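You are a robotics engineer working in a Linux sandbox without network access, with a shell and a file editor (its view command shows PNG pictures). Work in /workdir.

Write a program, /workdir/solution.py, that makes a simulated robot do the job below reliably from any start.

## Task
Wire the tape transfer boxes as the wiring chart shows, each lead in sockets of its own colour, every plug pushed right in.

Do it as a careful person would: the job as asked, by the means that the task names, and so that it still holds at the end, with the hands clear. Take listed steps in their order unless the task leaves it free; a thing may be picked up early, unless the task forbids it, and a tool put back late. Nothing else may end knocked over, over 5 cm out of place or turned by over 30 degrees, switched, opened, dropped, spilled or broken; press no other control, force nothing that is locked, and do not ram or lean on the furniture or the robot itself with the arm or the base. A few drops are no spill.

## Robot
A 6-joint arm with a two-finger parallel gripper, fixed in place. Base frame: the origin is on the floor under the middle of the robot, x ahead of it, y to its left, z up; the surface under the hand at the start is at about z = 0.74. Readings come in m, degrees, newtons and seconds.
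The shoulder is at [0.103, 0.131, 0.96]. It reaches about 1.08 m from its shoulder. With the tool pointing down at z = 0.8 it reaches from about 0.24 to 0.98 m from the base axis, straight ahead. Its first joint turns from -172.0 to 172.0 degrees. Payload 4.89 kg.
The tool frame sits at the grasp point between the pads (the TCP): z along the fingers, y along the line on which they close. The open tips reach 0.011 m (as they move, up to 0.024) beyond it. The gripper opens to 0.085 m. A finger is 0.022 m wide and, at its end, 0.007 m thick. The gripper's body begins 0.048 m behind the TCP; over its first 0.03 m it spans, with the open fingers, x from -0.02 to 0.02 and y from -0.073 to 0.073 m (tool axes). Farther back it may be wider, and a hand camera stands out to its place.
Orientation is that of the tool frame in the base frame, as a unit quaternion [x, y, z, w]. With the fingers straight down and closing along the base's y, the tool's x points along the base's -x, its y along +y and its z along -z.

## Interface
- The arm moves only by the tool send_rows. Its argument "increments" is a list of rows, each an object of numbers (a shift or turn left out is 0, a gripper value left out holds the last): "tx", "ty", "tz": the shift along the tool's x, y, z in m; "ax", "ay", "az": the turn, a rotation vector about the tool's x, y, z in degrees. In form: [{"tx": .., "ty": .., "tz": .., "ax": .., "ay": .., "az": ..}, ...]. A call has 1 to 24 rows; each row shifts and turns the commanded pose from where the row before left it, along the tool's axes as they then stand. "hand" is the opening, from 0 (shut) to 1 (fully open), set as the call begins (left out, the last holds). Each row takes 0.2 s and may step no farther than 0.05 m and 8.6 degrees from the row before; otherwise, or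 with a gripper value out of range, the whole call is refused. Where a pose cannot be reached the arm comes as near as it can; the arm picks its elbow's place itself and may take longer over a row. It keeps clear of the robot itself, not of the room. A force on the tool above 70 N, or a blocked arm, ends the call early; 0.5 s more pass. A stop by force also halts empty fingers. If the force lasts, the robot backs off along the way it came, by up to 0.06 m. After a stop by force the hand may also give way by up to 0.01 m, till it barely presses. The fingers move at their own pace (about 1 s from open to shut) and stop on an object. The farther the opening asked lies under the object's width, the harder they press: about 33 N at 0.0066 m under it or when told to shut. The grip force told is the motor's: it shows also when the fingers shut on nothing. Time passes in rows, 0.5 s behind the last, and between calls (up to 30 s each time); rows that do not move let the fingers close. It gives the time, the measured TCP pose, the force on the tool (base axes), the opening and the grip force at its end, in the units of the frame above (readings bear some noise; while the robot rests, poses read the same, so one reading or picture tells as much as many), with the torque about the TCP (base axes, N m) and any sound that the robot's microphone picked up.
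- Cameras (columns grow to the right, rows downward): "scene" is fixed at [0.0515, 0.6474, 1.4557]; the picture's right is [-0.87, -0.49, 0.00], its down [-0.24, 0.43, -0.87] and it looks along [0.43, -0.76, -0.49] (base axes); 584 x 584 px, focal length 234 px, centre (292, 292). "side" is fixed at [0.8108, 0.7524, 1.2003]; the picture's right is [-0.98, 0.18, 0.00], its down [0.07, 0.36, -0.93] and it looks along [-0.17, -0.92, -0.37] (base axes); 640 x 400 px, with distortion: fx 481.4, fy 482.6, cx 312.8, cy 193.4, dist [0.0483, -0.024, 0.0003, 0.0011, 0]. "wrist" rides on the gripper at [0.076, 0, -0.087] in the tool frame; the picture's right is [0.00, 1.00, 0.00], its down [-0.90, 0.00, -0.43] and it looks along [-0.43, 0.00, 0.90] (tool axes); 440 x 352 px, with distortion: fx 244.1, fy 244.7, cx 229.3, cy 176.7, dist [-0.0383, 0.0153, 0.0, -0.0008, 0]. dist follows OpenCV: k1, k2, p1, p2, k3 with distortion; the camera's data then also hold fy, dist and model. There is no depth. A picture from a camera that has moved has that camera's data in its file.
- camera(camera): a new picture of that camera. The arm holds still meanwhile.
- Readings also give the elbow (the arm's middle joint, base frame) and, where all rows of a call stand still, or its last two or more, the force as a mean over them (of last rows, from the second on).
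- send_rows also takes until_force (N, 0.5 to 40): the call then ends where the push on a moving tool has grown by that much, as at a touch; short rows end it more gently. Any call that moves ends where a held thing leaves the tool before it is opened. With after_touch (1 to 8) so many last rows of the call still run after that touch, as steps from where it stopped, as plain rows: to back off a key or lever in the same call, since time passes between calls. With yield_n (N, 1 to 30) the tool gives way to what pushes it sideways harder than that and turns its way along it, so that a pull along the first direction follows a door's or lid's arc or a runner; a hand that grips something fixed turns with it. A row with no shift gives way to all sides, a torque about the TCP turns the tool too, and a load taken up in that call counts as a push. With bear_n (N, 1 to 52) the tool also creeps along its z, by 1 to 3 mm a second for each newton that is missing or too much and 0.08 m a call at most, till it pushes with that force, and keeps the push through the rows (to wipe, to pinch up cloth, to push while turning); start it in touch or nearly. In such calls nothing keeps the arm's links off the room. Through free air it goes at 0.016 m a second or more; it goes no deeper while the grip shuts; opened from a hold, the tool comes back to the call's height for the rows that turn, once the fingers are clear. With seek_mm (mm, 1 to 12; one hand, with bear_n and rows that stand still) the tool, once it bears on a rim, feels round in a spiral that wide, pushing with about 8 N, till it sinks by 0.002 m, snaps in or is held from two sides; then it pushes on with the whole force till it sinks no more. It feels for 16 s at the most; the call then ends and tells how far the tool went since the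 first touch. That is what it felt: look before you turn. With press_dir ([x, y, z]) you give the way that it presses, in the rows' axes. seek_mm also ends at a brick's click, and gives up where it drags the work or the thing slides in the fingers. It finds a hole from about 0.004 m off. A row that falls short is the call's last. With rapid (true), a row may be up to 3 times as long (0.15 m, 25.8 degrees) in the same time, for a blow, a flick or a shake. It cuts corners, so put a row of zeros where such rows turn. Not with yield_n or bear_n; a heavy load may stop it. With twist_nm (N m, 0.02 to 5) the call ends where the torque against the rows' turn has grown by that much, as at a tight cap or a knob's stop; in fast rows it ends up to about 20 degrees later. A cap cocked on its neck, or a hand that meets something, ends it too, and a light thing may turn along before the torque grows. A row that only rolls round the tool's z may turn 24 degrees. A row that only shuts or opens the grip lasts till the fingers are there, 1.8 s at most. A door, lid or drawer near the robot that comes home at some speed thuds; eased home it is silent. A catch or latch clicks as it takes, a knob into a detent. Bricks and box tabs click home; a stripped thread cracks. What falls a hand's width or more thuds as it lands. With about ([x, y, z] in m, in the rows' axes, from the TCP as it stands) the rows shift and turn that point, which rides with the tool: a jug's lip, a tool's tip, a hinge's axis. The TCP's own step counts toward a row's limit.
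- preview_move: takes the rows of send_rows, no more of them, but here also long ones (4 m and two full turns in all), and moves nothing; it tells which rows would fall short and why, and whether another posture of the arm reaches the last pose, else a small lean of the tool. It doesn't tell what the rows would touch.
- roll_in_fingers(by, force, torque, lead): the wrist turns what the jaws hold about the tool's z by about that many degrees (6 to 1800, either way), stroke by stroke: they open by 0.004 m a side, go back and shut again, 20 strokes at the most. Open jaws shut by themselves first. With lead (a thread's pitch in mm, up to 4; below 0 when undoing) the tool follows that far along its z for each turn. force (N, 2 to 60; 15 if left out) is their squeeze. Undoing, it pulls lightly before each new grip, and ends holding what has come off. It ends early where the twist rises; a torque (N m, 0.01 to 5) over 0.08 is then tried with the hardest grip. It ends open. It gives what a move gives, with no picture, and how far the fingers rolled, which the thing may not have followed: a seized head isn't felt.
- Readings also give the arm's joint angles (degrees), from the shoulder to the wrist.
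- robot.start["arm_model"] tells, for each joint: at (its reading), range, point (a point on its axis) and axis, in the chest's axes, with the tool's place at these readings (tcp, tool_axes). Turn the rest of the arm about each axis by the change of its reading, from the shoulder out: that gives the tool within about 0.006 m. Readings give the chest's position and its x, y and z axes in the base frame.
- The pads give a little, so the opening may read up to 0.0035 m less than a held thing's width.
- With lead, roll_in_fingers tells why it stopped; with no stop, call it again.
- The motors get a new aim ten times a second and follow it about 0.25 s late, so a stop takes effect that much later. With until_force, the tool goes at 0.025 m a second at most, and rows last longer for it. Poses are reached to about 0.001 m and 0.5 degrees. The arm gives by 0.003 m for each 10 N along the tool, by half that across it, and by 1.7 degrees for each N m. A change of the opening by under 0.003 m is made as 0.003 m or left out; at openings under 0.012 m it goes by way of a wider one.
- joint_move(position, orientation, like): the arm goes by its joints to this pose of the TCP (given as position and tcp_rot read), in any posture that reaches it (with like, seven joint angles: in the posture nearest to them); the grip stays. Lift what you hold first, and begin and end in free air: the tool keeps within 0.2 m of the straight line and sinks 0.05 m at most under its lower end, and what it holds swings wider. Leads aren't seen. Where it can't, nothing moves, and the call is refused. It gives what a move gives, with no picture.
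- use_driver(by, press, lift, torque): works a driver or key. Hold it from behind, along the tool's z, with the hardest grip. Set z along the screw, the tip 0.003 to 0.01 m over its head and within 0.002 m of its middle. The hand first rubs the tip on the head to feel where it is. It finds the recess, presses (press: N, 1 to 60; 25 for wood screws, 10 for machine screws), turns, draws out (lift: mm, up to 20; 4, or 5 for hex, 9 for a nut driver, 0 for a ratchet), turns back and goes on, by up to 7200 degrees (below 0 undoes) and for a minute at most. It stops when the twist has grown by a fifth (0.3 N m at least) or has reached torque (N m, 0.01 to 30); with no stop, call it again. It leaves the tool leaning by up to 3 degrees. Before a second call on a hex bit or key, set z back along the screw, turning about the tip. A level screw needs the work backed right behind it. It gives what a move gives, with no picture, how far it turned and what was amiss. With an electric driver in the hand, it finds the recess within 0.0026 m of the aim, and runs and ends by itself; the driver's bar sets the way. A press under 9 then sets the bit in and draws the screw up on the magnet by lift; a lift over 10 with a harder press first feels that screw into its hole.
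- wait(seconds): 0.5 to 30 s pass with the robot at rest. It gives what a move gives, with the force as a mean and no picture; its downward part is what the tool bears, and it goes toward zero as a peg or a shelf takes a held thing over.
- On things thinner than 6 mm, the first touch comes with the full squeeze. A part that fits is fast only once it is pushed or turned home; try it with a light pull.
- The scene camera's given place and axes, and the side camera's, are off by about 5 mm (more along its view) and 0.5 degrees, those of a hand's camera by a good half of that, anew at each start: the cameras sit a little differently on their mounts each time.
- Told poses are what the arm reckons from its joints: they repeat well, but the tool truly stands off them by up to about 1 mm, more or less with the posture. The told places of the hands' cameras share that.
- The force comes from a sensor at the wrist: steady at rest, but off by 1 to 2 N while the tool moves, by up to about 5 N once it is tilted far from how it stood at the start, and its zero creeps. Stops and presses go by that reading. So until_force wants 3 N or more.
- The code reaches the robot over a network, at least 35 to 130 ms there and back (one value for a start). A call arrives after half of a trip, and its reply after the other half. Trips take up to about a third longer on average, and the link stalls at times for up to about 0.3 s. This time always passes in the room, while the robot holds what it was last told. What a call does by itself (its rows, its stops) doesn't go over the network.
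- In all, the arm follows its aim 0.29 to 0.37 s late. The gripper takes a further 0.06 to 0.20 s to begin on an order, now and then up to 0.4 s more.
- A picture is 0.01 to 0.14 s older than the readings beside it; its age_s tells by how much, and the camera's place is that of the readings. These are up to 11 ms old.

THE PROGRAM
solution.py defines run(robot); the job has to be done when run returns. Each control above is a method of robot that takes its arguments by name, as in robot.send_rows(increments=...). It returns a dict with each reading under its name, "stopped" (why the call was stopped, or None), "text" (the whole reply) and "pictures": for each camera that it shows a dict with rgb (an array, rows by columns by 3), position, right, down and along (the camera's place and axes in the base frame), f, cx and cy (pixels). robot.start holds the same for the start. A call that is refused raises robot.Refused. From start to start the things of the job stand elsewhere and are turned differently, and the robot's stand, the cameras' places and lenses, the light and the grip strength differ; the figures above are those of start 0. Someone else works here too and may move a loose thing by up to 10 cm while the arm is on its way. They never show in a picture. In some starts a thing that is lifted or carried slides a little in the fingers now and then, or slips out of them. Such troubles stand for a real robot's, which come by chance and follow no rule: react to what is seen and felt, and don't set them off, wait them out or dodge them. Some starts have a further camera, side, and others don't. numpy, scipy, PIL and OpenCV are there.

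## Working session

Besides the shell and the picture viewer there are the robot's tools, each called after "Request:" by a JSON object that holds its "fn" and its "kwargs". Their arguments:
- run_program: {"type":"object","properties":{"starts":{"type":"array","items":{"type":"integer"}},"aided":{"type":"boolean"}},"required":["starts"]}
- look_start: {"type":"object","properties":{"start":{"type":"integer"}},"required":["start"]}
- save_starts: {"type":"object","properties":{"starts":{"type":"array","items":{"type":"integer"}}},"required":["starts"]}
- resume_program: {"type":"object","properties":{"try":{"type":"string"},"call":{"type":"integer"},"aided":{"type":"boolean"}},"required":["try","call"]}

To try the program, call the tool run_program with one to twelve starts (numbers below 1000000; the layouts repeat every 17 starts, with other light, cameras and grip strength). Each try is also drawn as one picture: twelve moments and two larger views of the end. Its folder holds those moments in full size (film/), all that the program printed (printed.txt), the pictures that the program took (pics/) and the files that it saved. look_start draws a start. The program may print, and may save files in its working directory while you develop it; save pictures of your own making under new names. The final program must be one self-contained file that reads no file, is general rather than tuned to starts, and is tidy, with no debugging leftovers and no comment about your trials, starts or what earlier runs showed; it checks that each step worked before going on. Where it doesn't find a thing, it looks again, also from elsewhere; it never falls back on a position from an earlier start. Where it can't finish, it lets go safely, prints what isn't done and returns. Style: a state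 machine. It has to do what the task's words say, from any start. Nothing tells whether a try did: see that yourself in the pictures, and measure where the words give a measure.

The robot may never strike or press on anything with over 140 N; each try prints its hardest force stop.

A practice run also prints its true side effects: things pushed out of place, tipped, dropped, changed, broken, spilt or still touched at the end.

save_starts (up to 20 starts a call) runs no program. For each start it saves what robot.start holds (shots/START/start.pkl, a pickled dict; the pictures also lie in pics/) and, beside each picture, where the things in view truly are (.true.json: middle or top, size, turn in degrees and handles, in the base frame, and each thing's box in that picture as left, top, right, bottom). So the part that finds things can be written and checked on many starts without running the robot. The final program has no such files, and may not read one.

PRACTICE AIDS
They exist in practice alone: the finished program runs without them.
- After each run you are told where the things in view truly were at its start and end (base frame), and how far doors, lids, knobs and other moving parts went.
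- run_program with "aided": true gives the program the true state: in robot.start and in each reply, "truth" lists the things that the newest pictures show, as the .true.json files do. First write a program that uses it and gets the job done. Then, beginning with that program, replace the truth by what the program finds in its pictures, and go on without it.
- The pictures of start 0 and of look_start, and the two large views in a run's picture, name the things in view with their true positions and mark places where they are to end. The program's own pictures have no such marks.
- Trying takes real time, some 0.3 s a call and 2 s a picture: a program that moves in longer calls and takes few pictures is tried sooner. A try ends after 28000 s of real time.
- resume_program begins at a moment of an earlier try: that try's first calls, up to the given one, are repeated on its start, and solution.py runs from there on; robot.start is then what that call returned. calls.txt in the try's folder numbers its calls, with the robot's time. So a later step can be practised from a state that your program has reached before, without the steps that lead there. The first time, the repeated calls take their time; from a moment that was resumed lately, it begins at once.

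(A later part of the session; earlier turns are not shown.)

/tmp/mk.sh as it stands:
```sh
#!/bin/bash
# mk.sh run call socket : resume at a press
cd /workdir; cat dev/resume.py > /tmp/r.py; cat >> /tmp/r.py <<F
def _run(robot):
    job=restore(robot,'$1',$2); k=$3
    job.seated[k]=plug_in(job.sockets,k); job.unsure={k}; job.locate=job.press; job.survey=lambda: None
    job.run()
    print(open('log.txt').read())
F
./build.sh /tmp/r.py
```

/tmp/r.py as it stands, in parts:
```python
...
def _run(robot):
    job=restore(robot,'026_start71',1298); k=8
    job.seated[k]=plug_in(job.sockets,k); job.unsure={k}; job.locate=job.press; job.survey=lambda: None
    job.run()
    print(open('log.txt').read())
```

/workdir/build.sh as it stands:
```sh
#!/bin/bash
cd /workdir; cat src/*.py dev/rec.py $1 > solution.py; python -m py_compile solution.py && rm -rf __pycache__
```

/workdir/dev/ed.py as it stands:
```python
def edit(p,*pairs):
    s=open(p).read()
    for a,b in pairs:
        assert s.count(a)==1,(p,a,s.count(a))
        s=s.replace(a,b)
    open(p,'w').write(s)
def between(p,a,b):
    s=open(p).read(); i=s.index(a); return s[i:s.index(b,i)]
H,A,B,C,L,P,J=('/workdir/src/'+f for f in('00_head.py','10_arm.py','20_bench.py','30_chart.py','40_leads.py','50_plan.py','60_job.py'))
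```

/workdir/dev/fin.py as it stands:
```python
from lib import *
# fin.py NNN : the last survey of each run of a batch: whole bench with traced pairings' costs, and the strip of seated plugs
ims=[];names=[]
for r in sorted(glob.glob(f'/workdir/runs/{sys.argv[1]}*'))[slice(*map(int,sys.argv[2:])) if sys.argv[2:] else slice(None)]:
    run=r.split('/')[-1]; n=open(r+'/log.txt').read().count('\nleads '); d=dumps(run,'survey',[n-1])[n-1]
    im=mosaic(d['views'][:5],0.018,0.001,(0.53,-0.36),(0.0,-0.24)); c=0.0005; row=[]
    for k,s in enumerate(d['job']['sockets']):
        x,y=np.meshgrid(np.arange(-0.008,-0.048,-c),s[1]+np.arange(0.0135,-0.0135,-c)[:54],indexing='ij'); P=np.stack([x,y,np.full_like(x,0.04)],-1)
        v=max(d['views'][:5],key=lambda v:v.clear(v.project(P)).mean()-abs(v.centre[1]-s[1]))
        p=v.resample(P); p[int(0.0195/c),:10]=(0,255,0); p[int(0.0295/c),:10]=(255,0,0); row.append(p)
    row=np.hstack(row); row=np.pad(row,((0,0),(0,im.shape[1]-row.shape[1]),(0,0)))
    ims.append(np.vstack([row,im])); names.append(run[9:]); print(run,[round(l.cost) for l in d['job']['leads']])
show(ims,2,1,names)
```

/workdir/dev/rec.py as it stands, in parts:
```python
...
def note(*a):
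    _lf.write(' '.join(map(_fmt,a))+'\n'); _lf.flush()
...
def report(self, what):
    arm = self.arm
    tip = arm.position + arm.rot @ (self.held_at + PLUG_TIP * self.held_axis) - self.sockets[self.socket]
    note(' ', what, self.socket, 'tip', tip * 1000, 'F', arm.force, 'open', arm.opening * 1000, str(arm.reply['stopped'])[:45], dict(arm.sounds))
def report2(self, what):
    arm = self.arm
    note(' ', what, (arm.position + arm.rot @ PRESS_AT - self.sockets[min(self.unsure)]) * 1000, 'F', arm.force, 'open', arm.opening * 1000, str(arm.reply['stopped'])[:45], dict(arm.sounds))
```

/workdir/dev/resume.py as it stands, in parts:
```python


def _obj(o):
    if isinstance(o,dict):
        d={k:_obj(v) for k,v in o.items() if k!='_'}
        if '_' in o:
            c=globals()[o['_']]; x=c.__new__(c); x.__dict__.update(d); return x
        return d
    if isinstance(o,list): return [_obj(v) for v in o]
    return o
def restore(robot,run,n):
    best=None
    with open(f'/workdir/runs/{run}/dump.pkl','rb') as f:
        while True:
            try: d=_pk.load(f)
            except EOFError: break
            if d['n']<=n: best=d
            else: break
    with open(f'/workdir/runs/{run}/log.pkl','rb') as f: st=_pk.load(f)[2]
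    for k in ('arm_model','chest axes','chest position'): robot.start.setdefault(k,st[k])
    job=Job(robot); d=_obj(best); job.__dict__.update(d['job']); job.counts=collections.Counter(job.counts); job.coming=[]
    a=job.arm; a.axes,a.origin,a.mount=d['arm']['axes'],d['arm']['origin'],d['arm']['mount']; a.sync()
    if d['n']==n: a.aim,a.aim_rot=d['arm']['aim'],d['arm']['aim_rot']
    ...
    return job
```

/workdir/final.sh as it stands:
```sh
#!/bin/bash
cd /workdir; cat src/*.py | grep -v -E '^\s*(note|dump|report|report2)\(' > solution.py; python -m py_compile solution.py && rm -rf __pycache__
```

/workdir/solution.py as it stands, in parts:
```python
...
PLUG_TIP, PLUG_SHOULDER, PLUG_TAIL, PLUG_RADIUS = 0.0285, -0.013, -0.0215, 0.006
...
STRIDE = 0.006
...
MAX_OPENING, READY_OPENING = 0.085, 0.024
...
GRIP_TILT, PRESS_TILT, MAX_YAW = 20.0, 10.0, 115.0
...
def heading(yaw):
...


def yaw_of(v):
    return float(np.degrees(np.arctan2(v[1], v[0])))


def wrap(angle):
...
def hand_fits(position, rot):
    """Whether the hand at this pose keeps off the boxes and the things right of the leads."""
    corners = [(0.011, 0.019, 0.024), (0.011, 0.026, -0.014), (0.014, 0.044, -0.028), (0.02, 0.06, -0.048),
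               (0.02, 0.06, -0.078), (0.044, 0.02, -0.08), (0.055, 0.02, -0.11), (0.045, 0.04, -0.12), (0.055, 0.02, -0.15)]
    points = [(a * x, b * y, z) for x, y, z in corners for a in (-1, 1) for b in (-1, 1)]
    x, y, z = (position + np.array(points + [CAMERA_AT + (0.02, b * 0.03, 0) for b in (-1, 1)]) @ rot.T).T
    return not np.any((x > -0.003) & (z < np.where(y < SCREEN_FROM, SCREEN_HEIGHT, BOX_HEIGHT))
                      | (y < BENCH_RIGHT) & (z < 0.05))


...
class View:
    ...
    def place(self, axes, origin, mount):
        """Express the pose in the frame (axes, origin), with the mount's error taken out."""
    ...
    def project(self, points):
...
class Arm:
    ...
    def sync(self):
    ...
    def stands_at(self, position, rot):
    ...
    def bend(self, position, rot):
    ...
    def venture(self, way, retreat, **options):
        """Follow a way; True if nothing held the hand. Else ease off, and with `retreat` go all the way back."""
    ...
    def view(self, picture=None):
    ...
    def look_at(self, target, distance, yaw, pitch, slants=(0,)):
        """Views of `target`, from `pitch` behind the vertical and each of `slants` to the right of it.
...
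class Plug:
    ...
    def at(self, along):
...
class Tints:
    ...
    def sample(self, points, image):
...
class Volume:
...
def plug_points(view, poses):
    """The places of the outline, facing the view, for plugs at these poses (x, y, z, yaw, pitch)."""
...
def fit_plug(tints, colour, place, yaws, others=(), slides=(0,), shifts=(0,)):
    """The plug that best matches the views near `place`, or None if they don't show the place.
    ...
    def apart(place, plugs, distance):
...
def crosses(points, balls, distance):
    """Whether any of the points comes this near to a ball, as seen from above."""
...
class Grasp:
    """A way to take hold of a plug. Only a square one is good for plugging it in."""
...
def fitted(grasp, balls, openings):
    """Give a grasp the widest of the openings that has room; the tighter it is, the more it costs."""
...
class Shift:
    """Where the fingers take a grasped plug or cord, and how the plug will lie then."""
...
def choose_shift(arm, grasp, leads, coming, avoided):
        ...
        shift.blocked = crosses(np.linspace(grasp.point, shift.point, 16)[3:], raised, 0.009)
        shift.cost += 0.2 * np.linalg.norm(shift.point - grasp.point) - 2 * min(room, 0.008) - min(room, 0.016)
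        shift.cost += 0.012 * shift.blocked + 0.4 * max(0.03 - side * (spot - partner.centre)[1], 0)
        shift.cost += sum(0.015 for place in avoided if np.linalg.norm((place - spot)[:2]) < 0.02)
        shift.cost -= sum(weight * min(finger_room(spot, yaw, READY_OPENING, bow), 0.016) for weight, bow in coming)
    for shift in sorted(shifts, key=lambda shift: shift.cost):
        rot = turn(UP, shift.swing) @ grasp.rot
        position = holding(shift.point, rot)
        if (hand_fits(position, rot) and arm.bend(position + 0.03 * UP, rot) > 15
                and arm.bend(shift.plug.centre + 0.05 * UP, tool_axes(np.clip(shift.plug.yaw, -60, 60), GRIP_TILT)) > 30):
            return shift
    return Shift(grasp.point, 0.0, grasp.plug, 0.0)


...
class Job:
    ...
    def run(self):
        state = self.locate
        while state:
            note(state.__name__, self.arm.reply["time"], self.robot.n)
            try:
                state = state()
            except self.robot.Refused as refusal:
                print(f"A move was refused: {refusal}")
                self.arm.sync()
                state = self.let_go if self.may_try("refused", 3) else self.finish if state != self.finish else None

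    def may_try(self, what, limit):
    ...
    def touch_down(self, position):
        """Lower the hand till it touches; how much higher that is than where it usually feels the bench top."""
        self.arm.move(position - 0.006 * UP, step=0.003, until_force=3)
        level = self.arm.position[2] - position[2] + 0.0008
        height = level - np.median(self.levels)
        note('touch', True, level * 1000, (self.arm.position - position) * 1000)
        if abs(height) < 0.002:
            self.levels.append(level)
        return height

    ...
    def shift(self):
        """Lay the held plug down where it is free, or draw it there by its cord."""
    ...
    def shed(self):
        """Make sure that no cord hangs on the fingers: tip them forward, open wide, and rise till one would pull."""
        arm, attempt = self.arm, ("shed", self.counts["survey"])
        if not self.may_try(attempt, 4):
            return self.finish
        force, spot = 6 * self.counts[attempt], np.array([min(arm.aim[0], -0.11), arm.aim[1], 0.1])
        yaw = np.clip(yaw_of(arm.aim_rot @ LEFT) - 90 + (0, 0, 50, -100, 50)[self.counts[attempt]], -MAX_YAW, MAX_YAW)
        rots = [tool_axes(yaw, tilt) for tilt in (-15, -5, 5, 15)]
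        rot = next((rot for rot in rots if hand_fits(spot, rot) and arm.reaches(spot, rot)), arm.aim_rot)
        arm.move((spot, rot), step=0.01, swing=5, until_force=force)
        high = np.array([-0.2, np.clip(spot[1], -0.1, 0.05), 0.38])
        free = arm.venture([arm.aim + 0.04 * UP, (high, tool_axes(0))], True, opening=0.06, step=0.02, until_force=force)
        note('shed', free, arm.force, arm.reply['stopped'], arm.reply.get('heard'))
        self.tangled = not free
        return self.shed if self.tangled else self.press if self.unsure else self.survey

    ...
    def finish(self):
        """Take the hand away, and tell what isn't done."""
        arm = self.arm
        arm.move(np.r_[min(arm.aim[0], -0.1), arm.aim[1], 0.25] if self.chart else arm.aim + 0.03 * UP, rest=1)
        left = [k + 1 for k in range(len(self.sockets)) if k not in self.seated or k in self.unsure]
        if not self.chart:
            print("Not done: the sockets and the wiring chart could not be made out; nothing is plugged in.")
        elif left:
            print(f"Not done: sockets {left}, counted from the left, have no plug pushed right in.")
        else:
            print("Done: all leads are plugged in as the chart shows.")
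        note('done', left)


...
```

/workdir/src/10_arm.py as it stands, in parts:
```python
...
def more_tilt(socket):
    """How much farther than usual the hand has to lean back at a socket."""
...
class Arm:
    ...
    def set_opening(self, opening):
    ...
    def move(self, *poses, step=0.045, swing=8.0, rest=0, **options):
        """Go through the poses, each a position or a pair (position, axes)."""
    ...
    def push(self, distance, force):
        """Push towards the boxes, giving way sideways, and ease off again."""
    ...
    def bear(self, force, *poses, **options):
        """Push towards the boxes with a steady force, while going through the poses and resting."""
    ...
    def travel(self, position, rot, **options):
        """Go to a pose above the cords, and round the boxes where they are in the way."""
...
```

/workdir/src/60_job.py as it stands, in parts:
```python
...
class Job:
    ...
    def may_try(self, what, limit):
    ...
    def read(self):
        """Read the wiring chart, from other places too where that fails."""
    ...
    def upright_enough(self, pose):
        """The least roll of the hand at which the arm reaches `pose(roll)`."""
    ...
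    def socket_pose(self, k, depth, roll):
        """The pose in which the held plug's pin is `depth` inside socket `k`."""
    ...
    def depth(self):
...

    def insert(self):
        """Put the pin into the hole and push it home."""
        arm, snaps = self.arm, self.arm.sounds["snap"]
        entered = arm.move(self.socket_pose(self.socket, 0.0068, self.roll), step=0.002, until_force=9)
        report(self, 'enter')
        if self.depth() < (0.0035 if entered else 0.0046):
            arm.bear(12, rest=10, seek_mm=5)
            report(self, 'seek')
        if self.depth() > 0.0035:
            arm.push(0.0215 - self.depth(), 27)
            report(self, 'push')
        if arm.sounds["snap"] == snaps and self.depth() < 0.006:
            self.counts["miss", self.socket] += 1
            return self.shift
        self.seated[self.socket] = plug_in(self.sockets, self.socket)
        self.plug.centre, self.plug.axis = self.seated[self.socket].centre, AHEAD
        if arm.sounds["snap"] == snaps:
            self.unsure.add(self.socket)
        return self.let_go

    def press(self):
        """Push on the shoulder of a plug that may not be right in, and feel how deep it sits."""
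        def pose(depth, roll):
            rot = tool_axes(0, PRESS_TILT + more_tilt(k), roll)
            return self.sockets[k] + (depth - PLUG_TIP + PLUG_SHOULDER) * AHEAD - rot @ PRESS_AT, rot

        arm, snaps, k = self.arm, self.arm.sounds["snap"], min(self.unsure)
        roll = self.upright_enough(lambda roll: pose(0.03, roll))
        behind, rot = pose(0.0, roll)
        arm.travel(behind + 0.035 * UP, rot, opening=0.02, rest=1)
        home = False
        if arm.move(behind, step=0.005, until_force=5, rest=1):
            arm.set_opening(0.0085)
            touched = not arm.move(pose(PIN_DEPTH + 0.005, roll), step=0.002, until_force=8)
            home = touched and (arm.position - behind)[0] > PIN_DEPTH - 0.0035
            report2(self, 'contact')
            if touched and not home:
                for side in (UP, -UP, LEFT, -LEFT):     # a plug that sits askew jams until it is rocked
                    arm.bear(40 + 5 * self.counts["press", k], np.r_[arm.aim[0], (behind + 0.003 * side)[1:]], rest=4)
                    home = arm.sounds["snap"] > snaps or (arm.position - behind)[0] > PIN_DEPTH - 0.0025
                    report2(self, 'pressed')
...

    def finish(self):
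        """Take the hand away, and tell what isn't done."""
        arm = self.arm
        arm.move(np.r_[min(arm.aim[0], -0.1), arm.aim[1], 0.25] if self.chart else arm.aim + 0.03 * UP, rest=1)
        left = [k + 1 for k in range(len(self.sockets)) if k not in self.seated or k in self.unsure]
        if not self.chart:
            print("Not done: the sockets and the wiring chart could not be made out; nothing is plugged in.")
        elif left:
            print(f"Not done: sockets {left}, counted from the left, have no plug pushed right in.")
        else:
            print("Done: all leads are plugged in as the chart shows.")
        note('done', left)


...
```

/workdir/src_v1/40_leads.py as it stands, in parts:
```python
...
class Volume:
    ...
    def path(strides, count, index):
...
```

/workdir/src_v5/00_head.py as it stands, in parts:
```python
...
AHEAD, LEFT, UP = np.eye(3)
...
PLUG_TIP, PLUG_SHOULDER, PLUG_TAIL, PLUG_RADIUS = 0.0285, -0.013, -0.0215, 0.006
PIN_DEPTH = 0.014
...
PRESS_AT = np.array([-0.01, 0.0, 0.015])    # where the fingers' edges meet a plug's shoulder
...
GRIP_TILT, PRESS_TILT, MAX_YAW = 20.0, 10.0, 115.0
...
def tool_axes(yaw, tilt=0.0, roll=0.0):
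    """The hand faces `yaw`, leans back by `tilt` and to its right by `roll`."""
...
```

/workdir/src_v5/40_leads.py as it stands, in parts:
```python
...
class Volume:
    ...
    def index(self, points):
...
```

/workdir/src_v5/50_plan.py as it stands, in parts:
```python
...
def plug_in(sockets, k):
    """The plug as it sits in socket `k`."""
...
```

```bash
cd /workdir && python - <<'E'
import sys; sys.path.insert(0,'dev')
from ed import *
s=open(J).read()
a=s.index('    def insert(self):'); b=s.index('    def finish(self):')
s=s[:a]+'''    def insert(self):
        """Put the pin into the hole and push it home."""
        arm, snaps = self.arm, self.arm.sounds["snap"]
        entered = arm.move(self.socket_pose(self.socket, 0.0068, self.roll), step=0.002, until_force=9)
        report(self, 'enter')
        if arm.opening > 0.009 and self.depth() < (0.0035 if entered else 0.0046):
            arm.bear(12, rest=10, seek_mm=5)
            report(self, 'seek')
        if arm.opening < 0.009:
            return self.let_go
        in_hole = 0.0035 < self.depth() < 0.02
        if in_hole:
            arm.push(0.0215 - self.depth(), 27)
            report(self, 'push')
        if arm.sounds["snap"] == snaps and not (in_hole and self.depth() > 0.006):
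            self.counts["miss", self.socket] += 1
            return self.shift
        self.seated[self.socket] = plug_in(self.sockets, self.socket)
        self.plug.centre, self.plug.axis = self.seated[self.socket].centre, AHEAD
        if arm.sounds["snap"] == snaps:
            self.unsure.add(self.socket)
        return self.let_go

    def press(self):
        """Push firmly on the shoulder of a plug that may not be right in, till it snaps or is felt to be home."""
        def pose(depth, roll):
            rot = tool_axes(0, PRESS_TILT + more_tilt(k), roll)
            return self.sockets[k] + (depth - PLUG_TIP + PLUG_SHOULDER) * AHEAD - rot @ PRESS_AT, rot

        arm, snaps, k = self.arm, self.arm.sounds["snap"], min(self.unsure)
        roll, tries = self.upright_enough(lambda roll: pose(0.03, roll)), self.counts["press", k]
        behind, rot = pose(0.0, roll)
        arm.travel(behind + 0.035 * UP, rot, opening=0.02, rest=1)
        home = missing = False
        if arm.move(behind, step=0.005, until_force=5, rest=1):
            arm.set_opening(0.0085)
            missing = arm.move(pose(PIN_DEPTH + 0.007, roll), step=0.002, until_force=8)
            report2(self, 'contact')
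            if not missing:
                for side in (0 * UP, UP, -UP, LEFT, -LEFT):     # a plug that sits askew jams until it is rocked
                    arm.bear(40 + 5 * tries, np.r_[arm.aim[0], (behind + 0.003 * side)[1:]], rest=6)
                    home = arm.sounds["snap"] > snaps or (arm.position - behind)[0] > PIN_DEPTH - 0.0006 * (1 + tries)
                    report2(self, 'pressed')
                    if home:
                        break
                arm.bear(1, rest=6)
        note('press', k, 'home', home, 'snap', arm.sounds["snap"] > snaps)
        if home or missing or not self.may_try(("press", k), 2):
            self.unsure.remove(k)
            del self.counts["press", k]
            if not home:
                del self.seated[k]
        arm.move(arm.aim - 0.003 * AHEAD)
        return self.let_go

'''+s[b:]
open(J,'w').write(s)
E
/tmp/mk.sh 033_start92 159 1; sed -i 's/job.unsure={k}/job.unsure={k}|set(job.seated)/' /tmp/r.py; ./build.sh /tmp/r.py
```

```text
(no output)
```

Request:
{"fn": "resume_program", "kwargs": {"try": "033_start92", "call": 159}}

```text
start 92: the program ran to its end; ended at 393 s after 45 calls; force stops 0; side effects: none; picture: runs/034_start92/film.png
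truly, at the start (base frame, m): yellow lead middle [0.802, 0.281, 0.742]; yellow plug middle [0.926, 0.252, 0.746], turned -114.0 degrees; yellow plug middle [0.907, 0.208, 0.746], turned -114.0 degrees; white lead middle [0.714, 0.093, 0.742]; white plug middle [0.832, 0.045, 0.746], turned -123.0 degrees; white plug middle [0.805, 0.005, 0.746], turned -123.0 degrees; red lead middle [0.787, 0.162, 0.742]; red plug middle [0.907, 0.118, 0.746], turned -121.0 degrees; red plug middle [0.883, 0.077, 0.746], turned -121.0 degrees; yellow lead middle [0.616, 0.098, 0.742]; yellow plug middle [0.712, 0.004, 0.746], turned -139.0 degrees; yellow plug middle [0.665, -0.011, 0.746], turned -143.0 degrees; white lead middle [0.466, -0.128, 0.744]; white plug middle [0.598, -0.128, 0.746], turned -98.0 degrees; white plug middle [0.58, -0.173, 0.746], turned -101.0 degrees; red lead middle [0.576, -0.017, 0.742]
truly, at the end (base frame, m): yellow lead middle [0.885, 0.197, 0.76]; yellow plug middle [1.024, 0.17, 0.78], turned -135.0 degrees; yellow plug middle [0.903, 0.048, 0.78], turned -137.0 degrees; white lead middle [0.826, 0.136, 0.753]; white plug middle [0.993, 0.139, 0.78], turned -136.0 degrees; white plug middle [0.817, -0.018, 0.746], turned -144.0 degrees; red lead middle [0.813, 0.112, 0.761]; red plug middle [0.962, 0.108, 0.78], turned -136.0 degrees; red plug middle [0.796, -0.058, 0.78], turned -136.0 degrees; yellow lead middle [0.616, 0.098, 0.742]; yellow plug middle [0.712, 0.004, 0.746], turned -139.0 degrees; yellow plug middle [0.665, -0.011, 0.746], turned -143.0 degrees; white lead middle [0.466, -0.128, 0.744]; white plug middle [0.598, -0.128, 0.746], turned -98.0 degrees; white plug middle [0.58, -0.173, 0.746], turned -101.0 degrees; red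 lead middle [0.576, -0.017, 0.742]
press 310.2 0
  contact [-28.67   0.08  -0.39] F [-2.83 -1.41 -0.9 ] open 8.1 stopped in row 9: the force on the tool chang {}
  pressed [-27.6    0.93  -1.19] F [-38.33 -10.58   1.8 ] open 9.1 None {}
press 0 home True snap False
let_go 322.6 7
press 326.9 9
  contact [-38.69   0.36  -0.5 ] F [-2.76 -1.34  0.4 ] open 7.5 stopped in row 6: the force on the tool chang {}
  pressed [-27.19  -0.06   0.55] F [-37.56 -10.93   5.4 ] open 9.6 None {'snap': 1}
press 1 home True snap True
let_go 338.6 16
press 342.6 18
  contact [-28.07  -0.48  -0.4 ] F [-2.62 -0.49  1.5 ] open 8.1 stopped in row 11: the force on the tool chan {'snap': 1}
  pressed [-27.47   0.43  -0.52] F [-40.95 -10.93   2.8 ] open 9.6 None {'snap': 1}
press 2 home True snap False
let_go 354.7 25
press 358.8 27
  contact [-27.99  -0.68  -0.96] F [-2.62 -1.06  0.6 ] open 8.1 stopped in row 10: the force on the tool chan {'snap': 1}
  pressed [-27.05   0.33  -1.26] F [-40.17  -8.74   1.8 ] open 9.6 None {'snap': 1}
press 3 home True snap False
let_go 371.3 34
press 375.6 36
  contact [-27.78  -0.22  -1.39] F [-2.05 -0.92  0.  ] open 8.1 stopped in row 11: the force on the tool chan {'snap': 1}
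  pressed [-27.29  -0.32  -1.29] F [-39.67  -6.69   2.7 ] open 8.3 None {'snap': 1}
press 6 home True snap False
let_go 388.7 43
<lambda> 393.1 45
```

```bash
cd /workdir/dev && python fin.py 033 6 12; cd ..; ./final.sh; python - <<'E'
import ast,re
s=open('/workdir/solution.py').read()
print(len(s.splitlines()),'lines'); 
for i,l in enumerate(s.splitlines(),1):
    if len(l)>120: print(i,len(l),l.strip()[:200])
t=ast.parse(s)
names=set()
for n in ast.walk(t):
    if isinstance(n,(ast.FunctionDef,ast.ClassDef)): names.add(n.name)
    elif isinstance(n,ast.Name) and isinstance(n.ctx,ast.Store): names.add(n.id)
    elif isinstance(n,ast.Attribute) and isinstance(n.ctx,ast.Store): names.add(n.attr)
    elif isinstance(n,ast.alias): names.add(n.asname or n.name)
    elif isinstance(n,ast.arg): names.add(n.arg)
print([n for n in names if len(re.findall(r'\b'+n+r'\b',s))<2])
E
python -m pyflakes solution.py 2>&1 | head
```

```text
033_start85 [9, 8, 10, 11, 22, 17, 19, 15]
033_start86 [16, 11, 13, 9, 12, 11, 7, 10]
033_start87 [15, 12, 15, 15, 18, 24, 11, 10]
033_start88 [12, 21, 19, 73, 21, 9, 11, 46]
033_start89 [7, 14, 15, 10, 11, 11, 11, 18]
033_start92 [8, 18, 12, 9, 17, 11, 13, 14]
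1477 lines
124 124 (0.02, 0.06, -0.078), (0.044, 0.02, -0.08), (0.055, 0.02, -0.11), (0.045, 0.04, -0.12), (0.055, 0.02, -0.15)]
288 122 if all(hand_fits(self.aim + t * (position - self.aim), between(t).as_matrix()) for t in np.linspace(0.1, 0.9, 9)):
311 121 poses = [self.viewpoint(np.array(target), distance, yaw, pitch, slant + outward * extra) for slant in slants]
547 123 white = (bright * np.clip(2 - red / 0.2, 0, 1) + 5 * grey * plain) / np.clip(2 * (255 / top.mean() - 1), 0.35, 0.9)
559 124 ends = np.rint(8 * self.view.project(plug.at(np.array([back, front])))).clip(-1e5, 1e5).astype(int).tolist()
604 135 return [place for place in places[np.argsort(-best[rows, columns])] if place[0] > BENCH_FRONT - 0.02 and place[1] < BENCH_LEFT]
614 125 weight = np.where(np.abs(across) < radius + 3.5, 1.0, 0.4) * np.where((along > 13) & (np.abs(across) < radius), 0.4, 1.0)
615 135 return [values[40:-40:8, 24:-24:8].ravel() for values in (along / 1000, across / 1000, cv2.GaussianBlur(shade, (0, 0), 4), weight)]
645 131 pose = poses[np.argmax(sum(tint.sample(plug_points(tint.view, poses), tint.maps[colour] * sight) @ ((outline - mean) * weights)
694 121 costs = (costs[:, None] + effort).ravel() + 1 - np.where(volume.seen[index], tint[index], 0.6) + 2 * points[:, 2]
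742 136 return [plug for plug in found + seated if plug is not but and plug.score > 0.55 and np.linalg.norm(plug.centre - place) < 0.06]
748 131 plug = min(plug, fit_plug(tints, colour, plug.centre, [plug.yaw + 180], others, (-0.004, 0, 0.004)) or plug, key=doubt)
749 130 if apart(plug.centre, seated, 0.022) and apart(plug.centre, [p for p in found if p.score > plug.score - 0.1], 0.0095):
909 135 yield fitted(Grasp(plug, along, plug.at(along), yaw, cost, square), balls, np.add((0.024, 0.02, 0.017), abs(twist) / 2500))
920 133 grasp = Grasp(plug, PLUG_TAIL - k * STRIDE, np.array([x, y, z - 0.008]), wrap(2 * yaw_of(cord[k - 2] - cord[k + 2])) / 2,
933 125 options = [(grasp.cost + 0.6 * bool(roll) + 0.4 * (tilt < usual) + 0.003 * (roll + abs(tilt - usual)), grasp, tilt, roll)
978 130 yield Shift(grasp.point + pull + slack, 0.0, Plug(plug.colour, spot, heading(yaw_of(ahead - behind))), abs(aside) / 10000)
1007 122 and arm.bend(shift.plug.centre + 0.05 * UP, tool_axes(np.clip(shift.plug.yaw, -60, 60), GRIP_TILT)) > 30):
1071 134 ways = [(sum((plug.centre[1] - sockets[k][1]) ** 2 for ends, pair in zip(loose, order) for plug, k in zip(ends, pair)), order)
1081 126 return np.array([np.clip(0.7 - finger_room(plug.centre, plug.yaw, READY_OPENING, balls) / 0.018, 0, 1) for plug in plugs])
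1091 126 move.buried = [other for other, part in zip(others, cover) if part > 0.45 and grasps[other] and not grasps[other].on_cord]
1100 126 dragged = sum(len(lead.loose) for lead in leads if plug not in lead.plugs and crosses(cord, cord_balls(lead.cord), 0.003))
1152 130 for (reach, height, tilt), bearing in itertools.product(((0.46, 0.32, 18), (0.54, 0.3, 24)), (-25, -8, -42, 10, -58, 26)):
1179 125 for y, distance, pitch in ((0.11, 0.39, 86), (0.09, 0.43, 78), (0.13, 0.36, 82), (0.11, 0.46, 70), (0.07, 0.39, 90)):
1200 122 return find_leads(self.tints, volume, self.seated, self.chart, self.leads, lambda plug: len(self.tried(plug)) > 6)
1246 123 own = min((other for other in moves if other.plug is self.plug), key=lambda other: other.cost, default=move).socket
1258 131 views = self.arm.look_at(target, 0.23, 0, 22, (-28, 0, 28)) if tried else self.arm.look_at(target, 0.215, 0, 30, (-16, 16))
1284 121 if not arm.stands_at(above, grasp.rot) or not arm.move(position + 0.008 * UP, step=0.005, until_force=5, rest=1):
1335 121 roofed = crosses(plug.at(np.linspace(self.grasp.along, PLUG_TIP, 8)), balls[balls[:, 2] > plug.centre[2]], 0.004)
1381 121 free = arm.venture([arm.aim + 0.04 * UP, (high, tool_axes(0))], True, opening=0.06, step=0.02, until_force=force)
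1398 125 return (self.arm.position + self.arm.rot @ (self.held_at + PLUG_TIP * self.held_axis) - self.sockets[self.socket])[0]
[]
python3.13: No module named pyflakes
```

View /workdir/v/m.png

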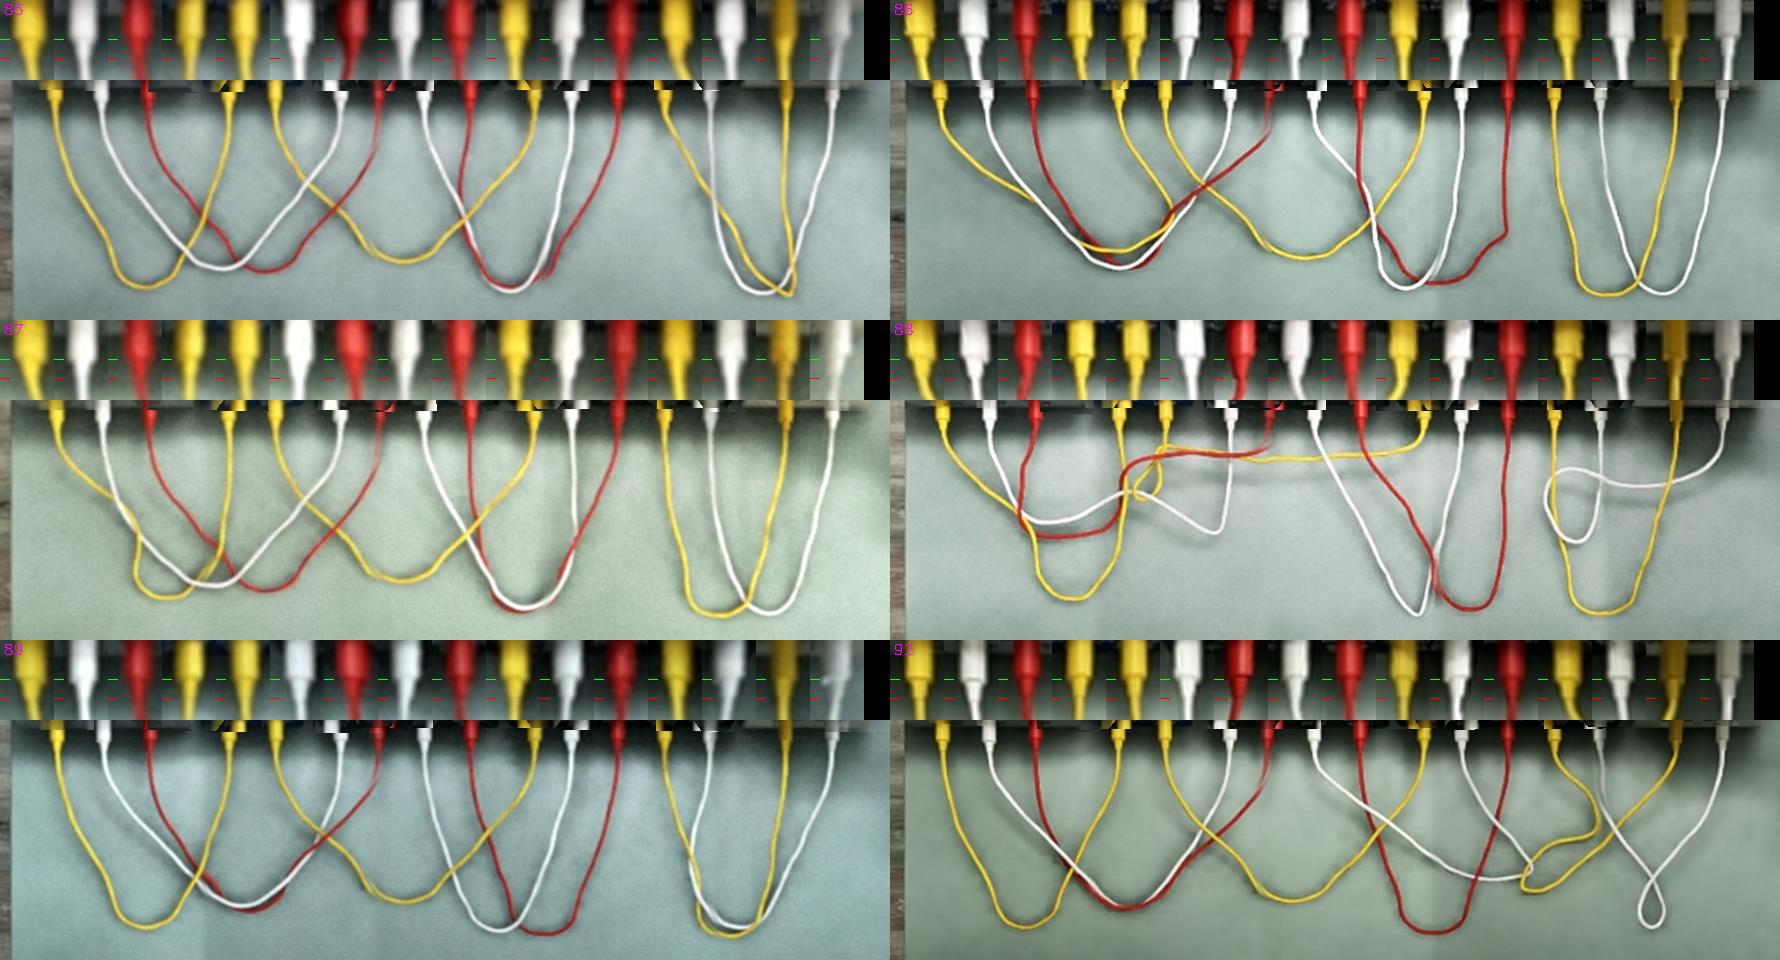

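```bash
cd /workdir && cp solution.py /tmp/before.py && python - <<'E'
import sys; sys.path.insert(0,'dev')
from ed import *
edit(A,
('''    corners = [(0.011, 0.019, 0.024), (0.011, 0.026, -0.014), (0.014, 0.044, -0.028), (0.02, 0.06, -0.048),
               (0.02, 0.06, -0.078), (0.044, 0.02, -0.08), (0.055, 0.02, -0.11), (0.045, 0.04, -0.12), (0.055, 0.02, -0.15)]
''','''    corners = [(0.011, 0.019, 0.024), (0.011, 0.026, -0.014), (0.014, 0.044, -0.028),
               (0.02, 0.06, -0.048), (0.02, 0.06, -0.078), (0.044, 0.02, -0.08),
               (0.055, 0.02, -0.11), (0.045, 0.04, -0.12), (0.055, 0.02, -0.15)]
'''),
('''between(t).as_matrix()) for t in np.linspace(0.1, 0.9, 9)):''','''between(t).as_matrix())
               for t in np.linspace(0.1, 0.9, 9)):'''),
('''slant + outward * extra) for slant in slants]''','''slant + outward * extra)
                     for slant in slants]'''))
edit(L,
('''        white = (bright * np.clip(2 - red / 0.2, 0, 1) + 5 * grey * plain) / np.clip(2 * (255 / top.mean() - 1), 0.35, 0.9)
''','''        headroom = np.clip(2 * (255 / top.mean() - 1), 0.35, 0.9)
        white = (bright * np.clip(2 - red / 0.2, 0, 1) + 5 * grey * plain) / headroom
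'''),
('''                ends = np.rint(8 * self.view.project(plug.at(np.array([back, front])))).clip(-1e5, 1e5).astype(int).tolist()
                cv2.line(sight, *ends, 0,''','''                ends = np.rint(8 * self.view.project(plug.at(np.array([back, front])))).clip(-1e5, 1e5)
                cv2.line(sight, *ends.astype(int).tolist(), 0,'''),
('''[np.argsort(-best[rows, columns])] if place[0]''','''[np.argsort(-best[rows, columns])]
                if place[0]'''),
('''    weight = np.where(np.abs(across) < radius + 3.5, 1.0, 0.4) * np.where((along > 13) & (np.abs(across) < radius), 0.4, 1.0)
''','''    weight = (np.where(np.abs(across) < radius + 3.5, 1.0, 0.4)
              * np.where((along > 13) & (np.abs(across) < radius), 0.4, 1.0))
'''),
('''24:-24:8].ravel() for values in''','''24:-24:8].ravel()
            for values in'''),
('''    pose = poses[np.argmax(sum(tint.sample(plug_points(tint.view, poses), tint.maps[colour] * sight) @ ((outline - mean) * weights)
                               for tint, sight in zip(tints, sights)))]
''','''    matches = sum(tint.sample(plug_points(tint.view, poses), tint.maps[colour] * sight) @ ((outline - mean) * weights)
                  for tint, sight in zip(tints, sights))
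    pose = poses[np.argmax(matches)]
'''),
('''        costs = (costs[:, None] + effort).ravel() + 1 - np.where(volume.seen[index], tint[index], 0.6) + 2 * points[:, 2]
''','''        shown = np.where(volume.seen[index], tint[index], 0.6)
        costs = (costs[:, None] + effort).ravel() + 1 - shown + 2 * points[:, 2]
'''),
('''in found + seated if plug is not but''','''in found + seated
                if plug is not but'''),
('''            plug = min(plug, fit_plug(tints, colour, plug.centre, [plug.yaw + 180], others, (-0.004, 0, 0.004)) or plug, key=doubt)
            if apart(plug.centre, seated, 0.022) and apart(plug.centre, [p for p in found if p.score > plug.score - 0.1], 0.0095):
''','''            flipped = fit_plug(tints, colour, plug.centre, [plug.yaw + 180], others, (-0.004, 0, 0.004))
            plug = min(plug, flipped or plug, key=doubt)
            rivals = [other for other in found if other.score > plug.score - 0.1]
            if apart(plug.centre, seated, 0.022) and apart(plug.centre, rivals, 0.0095):
'''))
edit(P,
('''            yield fitted(Grasp(plug, along, plug.at(along), yaw, cost, square), balls, np.add((0.024, 0.02, 0.017), abs(twist) / 2500))
''','''            openings = np.add((0.024, 0.02, 0.017), abs(twist) / 2500)
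            yield fitted(Grasp(plug, along, plug.at(along), yaw, cost, square), balls, openings)
'''),
('''            grasp = Grasp(plug, PLUG_TAIL - k * STRIDE, np.array([x, y, z - 0.008]), wrap(2 * yaw_of(cord[k - 2] - cord[k + 2])) / 2,
                          1 + 0.025 * k + 0.07 * confusion[k] + 15 * z)
''','''            yaw, cost = wrap(2 * yaw_of(cord[k - 2] - cord[k + 2])) / 2, 1 + 0.025 * k + 0.07 * confusion[k] + 15 * z
            grasp = Grasp(plug, PLUG_TAIL - k * STRIDE, np.array([x, y, z - 0.008]), yaw, cost)
'''),
('''(roll + abs(tilt - usual)), grasp, tilt, roll)''','''(roll + abs(tilt - usual)),
                grasp, tilt, roll)'''),
('''        yield Shift(grasp.point + pull + slack, 0.0, Plug(plug.colour, spot, heading(yaw_of(ahead - behind))), abs(aside) / 10000)
''','''        drawn = Plug(plug.colour, spot, heading(yaw_of(ahead - behind)))
        yield Shift(grasp.point + pull + slack, 0.0, drawn, abs(aside) / 10000)
'''),
('''        if (hand_fits(position, rot) and arm.bend(position + 0.03 * UP, rot) > 15
                and arm.bend(shift.plug.centre + 0.05 * UP, tool_axes(np.clip(shift.plug.yaw, -60, 60), GRIP_TILT)) > 30):
''','''        next_grasp = shift.plug.centre + 0.05 * UP, tool_axes(np.clip(shift.plug.yaw, -60, 60), GRIP_TILT)
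        if hand_fits(position, rot) and arm.bend(position + 0.03 * UP, rot) > 15 and arm.bend(*next_grasp) > 30:
'''),
('''** 2 for ends, pair in zip(loose, order) for plug, k in zip(ends, pair)), order)''','''** 2
                     for ends, pair in zip(loose, order) for plug, k in zip(ends, pair)), order)'''),
('''/ 0.018, 0, 1) for plug in plugs])''','''/ 0.018, 0, 1)
                     for plug in plugs])'''),
('''in zip(others, cover) if part''','''in zip(others, cover)
                   if part'''),
('''for lead in leads if plug not in lead.plugs and crosses''','''for lead in leads
                  if plug not in lead.plugs and crosses'''))
edit(J,
('''        for (reach, height, tilt), bearing in itertools.product(((0.46, 0.32, 18), (0.54, 0.3, 24)), (-25, -8, -42, 10, -58, 26)):
''','''        stances, bearings = ((0.46, 0.32, 18), (0.54, 0.3, 24)), (-25, -8, -42, 10, -58, 26)
        for (reach, height, tilt), bearing in itertools.product(stances, bearings):
'''),
('''(0.13, 0.36, 82), (0.11, 0.46, 70)''','''(0.13, 0.36, 82),
                                   (0.11, 0.46, 70)'''),
('''self.chart, self.leads, lambda plug''','''self.chart, self.leads,
                          lambda plug'''),
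('''        own = min((other for other in moves if other.plug is self.plug), key=lambda other: other.cost, default=move).socket
''','''        own = next((other for other in moves if other.plug is self.plug), move).socket
'''),
('''        views = self.arm.look_at(target, 0.23, 0, 22, (-28, 0, 28)) if tried else self.arm.look_at(target, 0.215, 0, 30, (-16, 16))
''','''        distance, pitch, slants = (0.23, 22, (-28, 0, 28)) if tried else (0.215, 30, (-16, 16))
        views = self.arm.look_at(target, distance, 0, pitch, slants)
'''),
('''        if not arm.stands_at(above, grasp.rot) or not arm.move(position + 0.008 * UP, step=0.005, until_force=5, rest=1):
''','''        if not (arm.stands_at(above, grasp.rot) and arm.move(position + 0.008 * UP, step=0.005, until_force=5, rest=1)):
'''),
('''        roofed = crosses(plug.at(np.linspace(self.grasp.along, PLUG_TIP, 8)), balls[balls[:, 2] > plug.centre[2]], 0.004)
''','''        front = plug.at(np.linspace(self.grasp.along, PLUG_TIP, 8))
        roofed = crosses(front, balls[balls[:, 2] > plug.centre[2]], 0.004)
'''),
('''        high = np.array([-0.2, np.clip(spot[1], -0.1, 0.05), 0.38])
        free = arm.venture([arm.aim + 0.04 * UP, (high, tool_axes(0))], True,''','''        high = np.array([-0.2, np.clip(spot[1], -0.1, 0.05), 0.38]), tool_axes(0)
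        free = arm.venture([arm.aim + 0.04 * UP, high], True,'''),
('''        return (self.arm.position + self.arm.rot @ (self.held_at + PLUG_TIP * self.held_axis) - self.sockets[self.socket])[0]
''','''        """How far the held plug's pin is inside its socket."""
        tip = self.arm.position + self.arm.rot @ (self.held_at + PLUG_TIP * self.held_axis)
        return (tip - self.sockets[self.socket])[0]
'''),
('''        self.arm.move(position - 0.006 * UP, step=0.003, until_force=3)''','''        self.arm.move(position - 0.006 * UP, step=0.003, until_force=3)'''))
E
./final.sh; awk 'length>120{print FILENAME": "FNR": "length}' solution.py; grep -n '#' solution.py | grep -v -- '-----' | cut -c1-170; grep -n -E "open\(|pickle|import os|truth|note\(|dump\(|report" solution.py
```

```text
21:# The row of boxes: sockets from left to right, and their places along the row.
27:HOLE_SEEN_LOW = 0.002                       # seen from above, a hole looks this much lower
33:# A lead. Places on a plug are measured from the middle of its body towards its pin.
39:# The hand, in the tool frame.
41:GRIP_AT = np.array([0.0, 0.0, 0.0215])      # where the middle of a held plug is
42:PRESS_AT = np.array([-0.01, 0.0, 0.015])    # where the fingers' edges meet a plug's shoulder
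45:SCREEN_TILT = 6.0                           # so much more keeps the wrist off the tall screen box
487:    centre: np.ndarray          # the middle of its body
488:    axis: np.ndarray            # towards its pin
489:    score: float = 1.0          # how well the pictures show it; 0 if only its cord tells where it is
511:    cord: np.ndarray            # points from the first plug to the second
512:    cost: float                 # how badly the pictures bear it out
513:    margin: float = np.inf      # how much worse they bear out any other pairing
889:    along: float                # how far ahead of the plug's middle, along plug and cord
966:    blocked: bool = False       # by something that the fingers have to rise over
1135:        self.seated = {}                        # socket -> plug
1136:        self.unsure = set()                     # sockets whose plugs may not be right in
1137:        self.setbacks = []                      # (plug as it lay, place of the grasp) for each try
1138:        self.levels = [0.0]                     # heights at which the fingers felt the bench top
1139:        self.counts = collections.Counter()     # how often things were tried
1141:        self.tangled = False                    # whether a cord may have gone round a finger
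1142:        self.coming = []                        # (weight, balls) of the cords yet to be laid
1165:    # -- getting to know the bench
1242:    # -- choosing and taking a plug
1310:        if grasp.square and height > 0.002:     # a finger stands on a cord: go down again, closer to the plug
1409:    # -- plugging it in
1475:                for side in (0 * UP, UP, -UP, LEFT, -LEFT):     # a plug that sits askew jams until it is rocked
```

```bash
cd /workdir && python - <<'E'
import sys; sys.path.insert(0,'dev')
from ed import *
edit(J,
('''            except self.robot.Refused as refusal:
                print(f"A move was refused: {refusal}")
                self.arm.sync()
                state = self.let_go if self.may_try("refused", 3) else self.finish if state != self.finish else None
''','''            except (self.robot.Refused, ValueError) as error:   # a refused move, or pictures that allow no fit
                print(f"The step '{state.__name__}' broke off: {error}")
                self.arm.sync()
                if self.may_try("broken off", 5):
                    state = self.let_go if self.chart else self.locate
                else:
                    state = None if state == self.finish else self.finish
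'''),
('''        """Take the hand away, and tell what isn't done."""
        arm = self.arm
        arm.move(np.r_[min(arm.aim[0], -0.1), arm.aim[1], 0.25] if self.chart else arm.aim + 0.03 * UP, rest=1)
''','''        """Take the open hand away, and tell what isn't done."""
        arm = self.arm
        away = np.r_[min(arm.aim[0], -0.1), arm.aim[1], max(arm.aim[2], 0.25)] if self.chart else arm.aim + 0.03 * UP
        arm.move(away, opening=READY_OPENING, until_force=15, rest=1)
'''))
E
./final.sh; sed -n 1125,1170p solution.py; tail -75 solution.py
```

```text
class Job:
    """The state machine. Each state is a method that returns the next state, or None at the end."""

    MAX_ROUNDS = 80

    def __init__(self, robot):
        self.robot, self.arm = robot, Arm(robot)
        self.sockets = np.c_[np.zeros(len(SOCKET_Y)), SOCKET_Y, np.full(len(SOCKET_Y), SOCKET_Z)]
        self.chart, self.leads, self.tints = None, [], []
        self.seated = {}                        # socket -> plug
        self.unsure = set()                     # sockets whose plugs may not be right in
        self.setbacks = []                      # (plug as it lay, place of the grasp) for each try
        self.levels = [0.0]                     # heights at which the fingers felt the bench top
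        self.counts = collections.Counter()     # how often things were tried
        self.plug = self.socket = self.grasp = self.held_at = self.held_axis = self.roll = None
        self.tangled = False                    # whether a cord may have gone round a finger
        self.coming = []                        # (weight, balls) of the cords yet to be laid

    def run(self):
        state = self.locate
        while state:
            try:
                state = state()
            except (self.robot.Refused, ValueError) as error:   # a refused move, or pictures that allow no fit
                print(f"The step '{state.__name__}' broke off: {error}")
                self.arm.sync()
                if self.may_try("broken off", 5):
                    state = self.let_go if self.chart else self.locate
                else:
                    state = None if state == self.finish else self.finish

    def may_try(self, what, limit):
        self.counts[what] += 1
        return self.counts[what] <= limit

    def tried(self, plug):
        """The places at which the plug was taken in vain as it now lies."""
        return [point for earlier, point in self.setbacks if plug.same_as(earlier)]

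    def set_back(self, plug, point):
        self.setbacks.append((Plug(plug.colour, plug.centre, plug.axis), point))

    # -- getting to know the bench

    def locate(self):
        position, rot = self.socket_pose(self.socket, -0.02, self.roll)
        out, over = self.way_out(), position + 0.028 * UP
        risen = np.array([min(out[0], over[0]), out[1], over[2]])
        turned = np.array([np.clip(risen[0], -0.09, over[0]), over[1], over[2]])
        way = [out, out + 0.011 * UP, risen, (turned, rot), over, position, position + 0.014 * AHEAD]
        arrived = arm.venture(way, True, step=0.005, swing=4, until_force=9, rest=2)
        if arm.opening < 0.009:
            return self.let_go
        return self.insert if arrived else self.shift

    def insert(self):
        """Put the pin into the hole and push it home."""
        arm, snaps = self.arm, self.arm.sounds["snap"]
        entered = arm.move(self.socket_pose(self.socket, 0.0068, self.roll), step=0.002, until_force=9)
        if arm.opening > 0.009 and self.depth() < (0.0035 if entered else 0.0046):
            arm.bear(12, rest=10, seek_mm=5)
        if arm.opening < 0.009:
            return self.let_go
        in_hole = 0.0035 < self.depth() < 0.02
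        if in_hole:
            arm.push(0.0215 - self.depth(), 27)
        if arm.sounds["snap"] == snaps and not (in_hole and self.depth() > 0.006):
            self.counts["miss", self.socket] += 1
            return self.shift
        self.seated[self.socket] = plug_in(self.sockets, self.socket)
        self.plug.centre, self.plug.axis = self.seated[self.socket].centre, AHEAD
        if arm.sounds["snap"] == snaps:
            self.unsure.add(self.socket)
        return self.let_go

    def press(self):
        """Push firmly on the shoulder of a plug that may not be right in, till it snaps or is felt to be home."""
        def pose(depth, roll):
            rot = tool_axes(0, PRESS_TILT + more_tilt(k), roll)
            return self.sockets[k] + (depth - PLUG_TIP + PLUG_SHOULDER) * AHEAD - rot @ PRESS_AT, rot

        arm, snaps, k = self.arm, self.arm.sounds["snap"], min(self.unsure)
        roll, tries = self.upright_enough(lambda roll: pose(0.03, roll)), self.counts["press", k]
        behind, rot = pose(0.0, roll)
        arm.travel(behind + 0.035 * UP, rot, opening=0.02, rest=1)
        home = missing = False
        if arm.move(behind, step=0.005, until_force=5, rest=1):
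            arm.set_opening(0.0085)
            missing = arm.move(pose(PIN_DEPTH + 0.007, roll), step=0.002, until_force=8)
            if not missing:
                for side in (0 * UP, UP, -UP, LEFT, -LEFT):     # a plug that sits askew jams until it is rocked
                    arm.bear(40 + 5 * tries, np.r_[arm.aim[0], (behind + 0.003 * side)[1:]], rest=6)
                    home = arm.sounds["snap"] > snaps or (arm.position - behind)[0] > PIN_DEPTH - 0.0006 * (1 + tries)
                    if home:
                        break
                arm.bear(1, rest=6)
        if home or missing or not self.may_try(("press", k), 2):
            self.unsure.remove(k)
            del self.counts["press", k]
            if not home:
                del self.seated[k]
        arm.move(arm.aim - 0.003 * AHEAD)
        return self.let_go

    def finish(self):
        """Take the open hand away, and tell what isn't done."""
        arm = self.arm
        away = np.r_[min(arm.aim[0], -0.1), arm.aim[1], max(arm.aim[2], 0.25)] if self.chart else arm.aim + 0.03 * UP
        arm.move(away, opening=READY_OPENING, until_force=15, rest=1)
        left = [k + 1 for k in range(len(self.sockets)) if k not in self.seated or k in self.unsure]
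        if not self.chart:
            print("Not done: the sockets and the wiring chart could not be made out; nothing is plugged in.")
        elif left:
            print(f"Not done: sockets {left}, counted from the left, have no plug pushed right in.")
        else:
            print("Done: all leads are plugged in as the chart shows.")


def run(robot):
    Job(robot).run()
```

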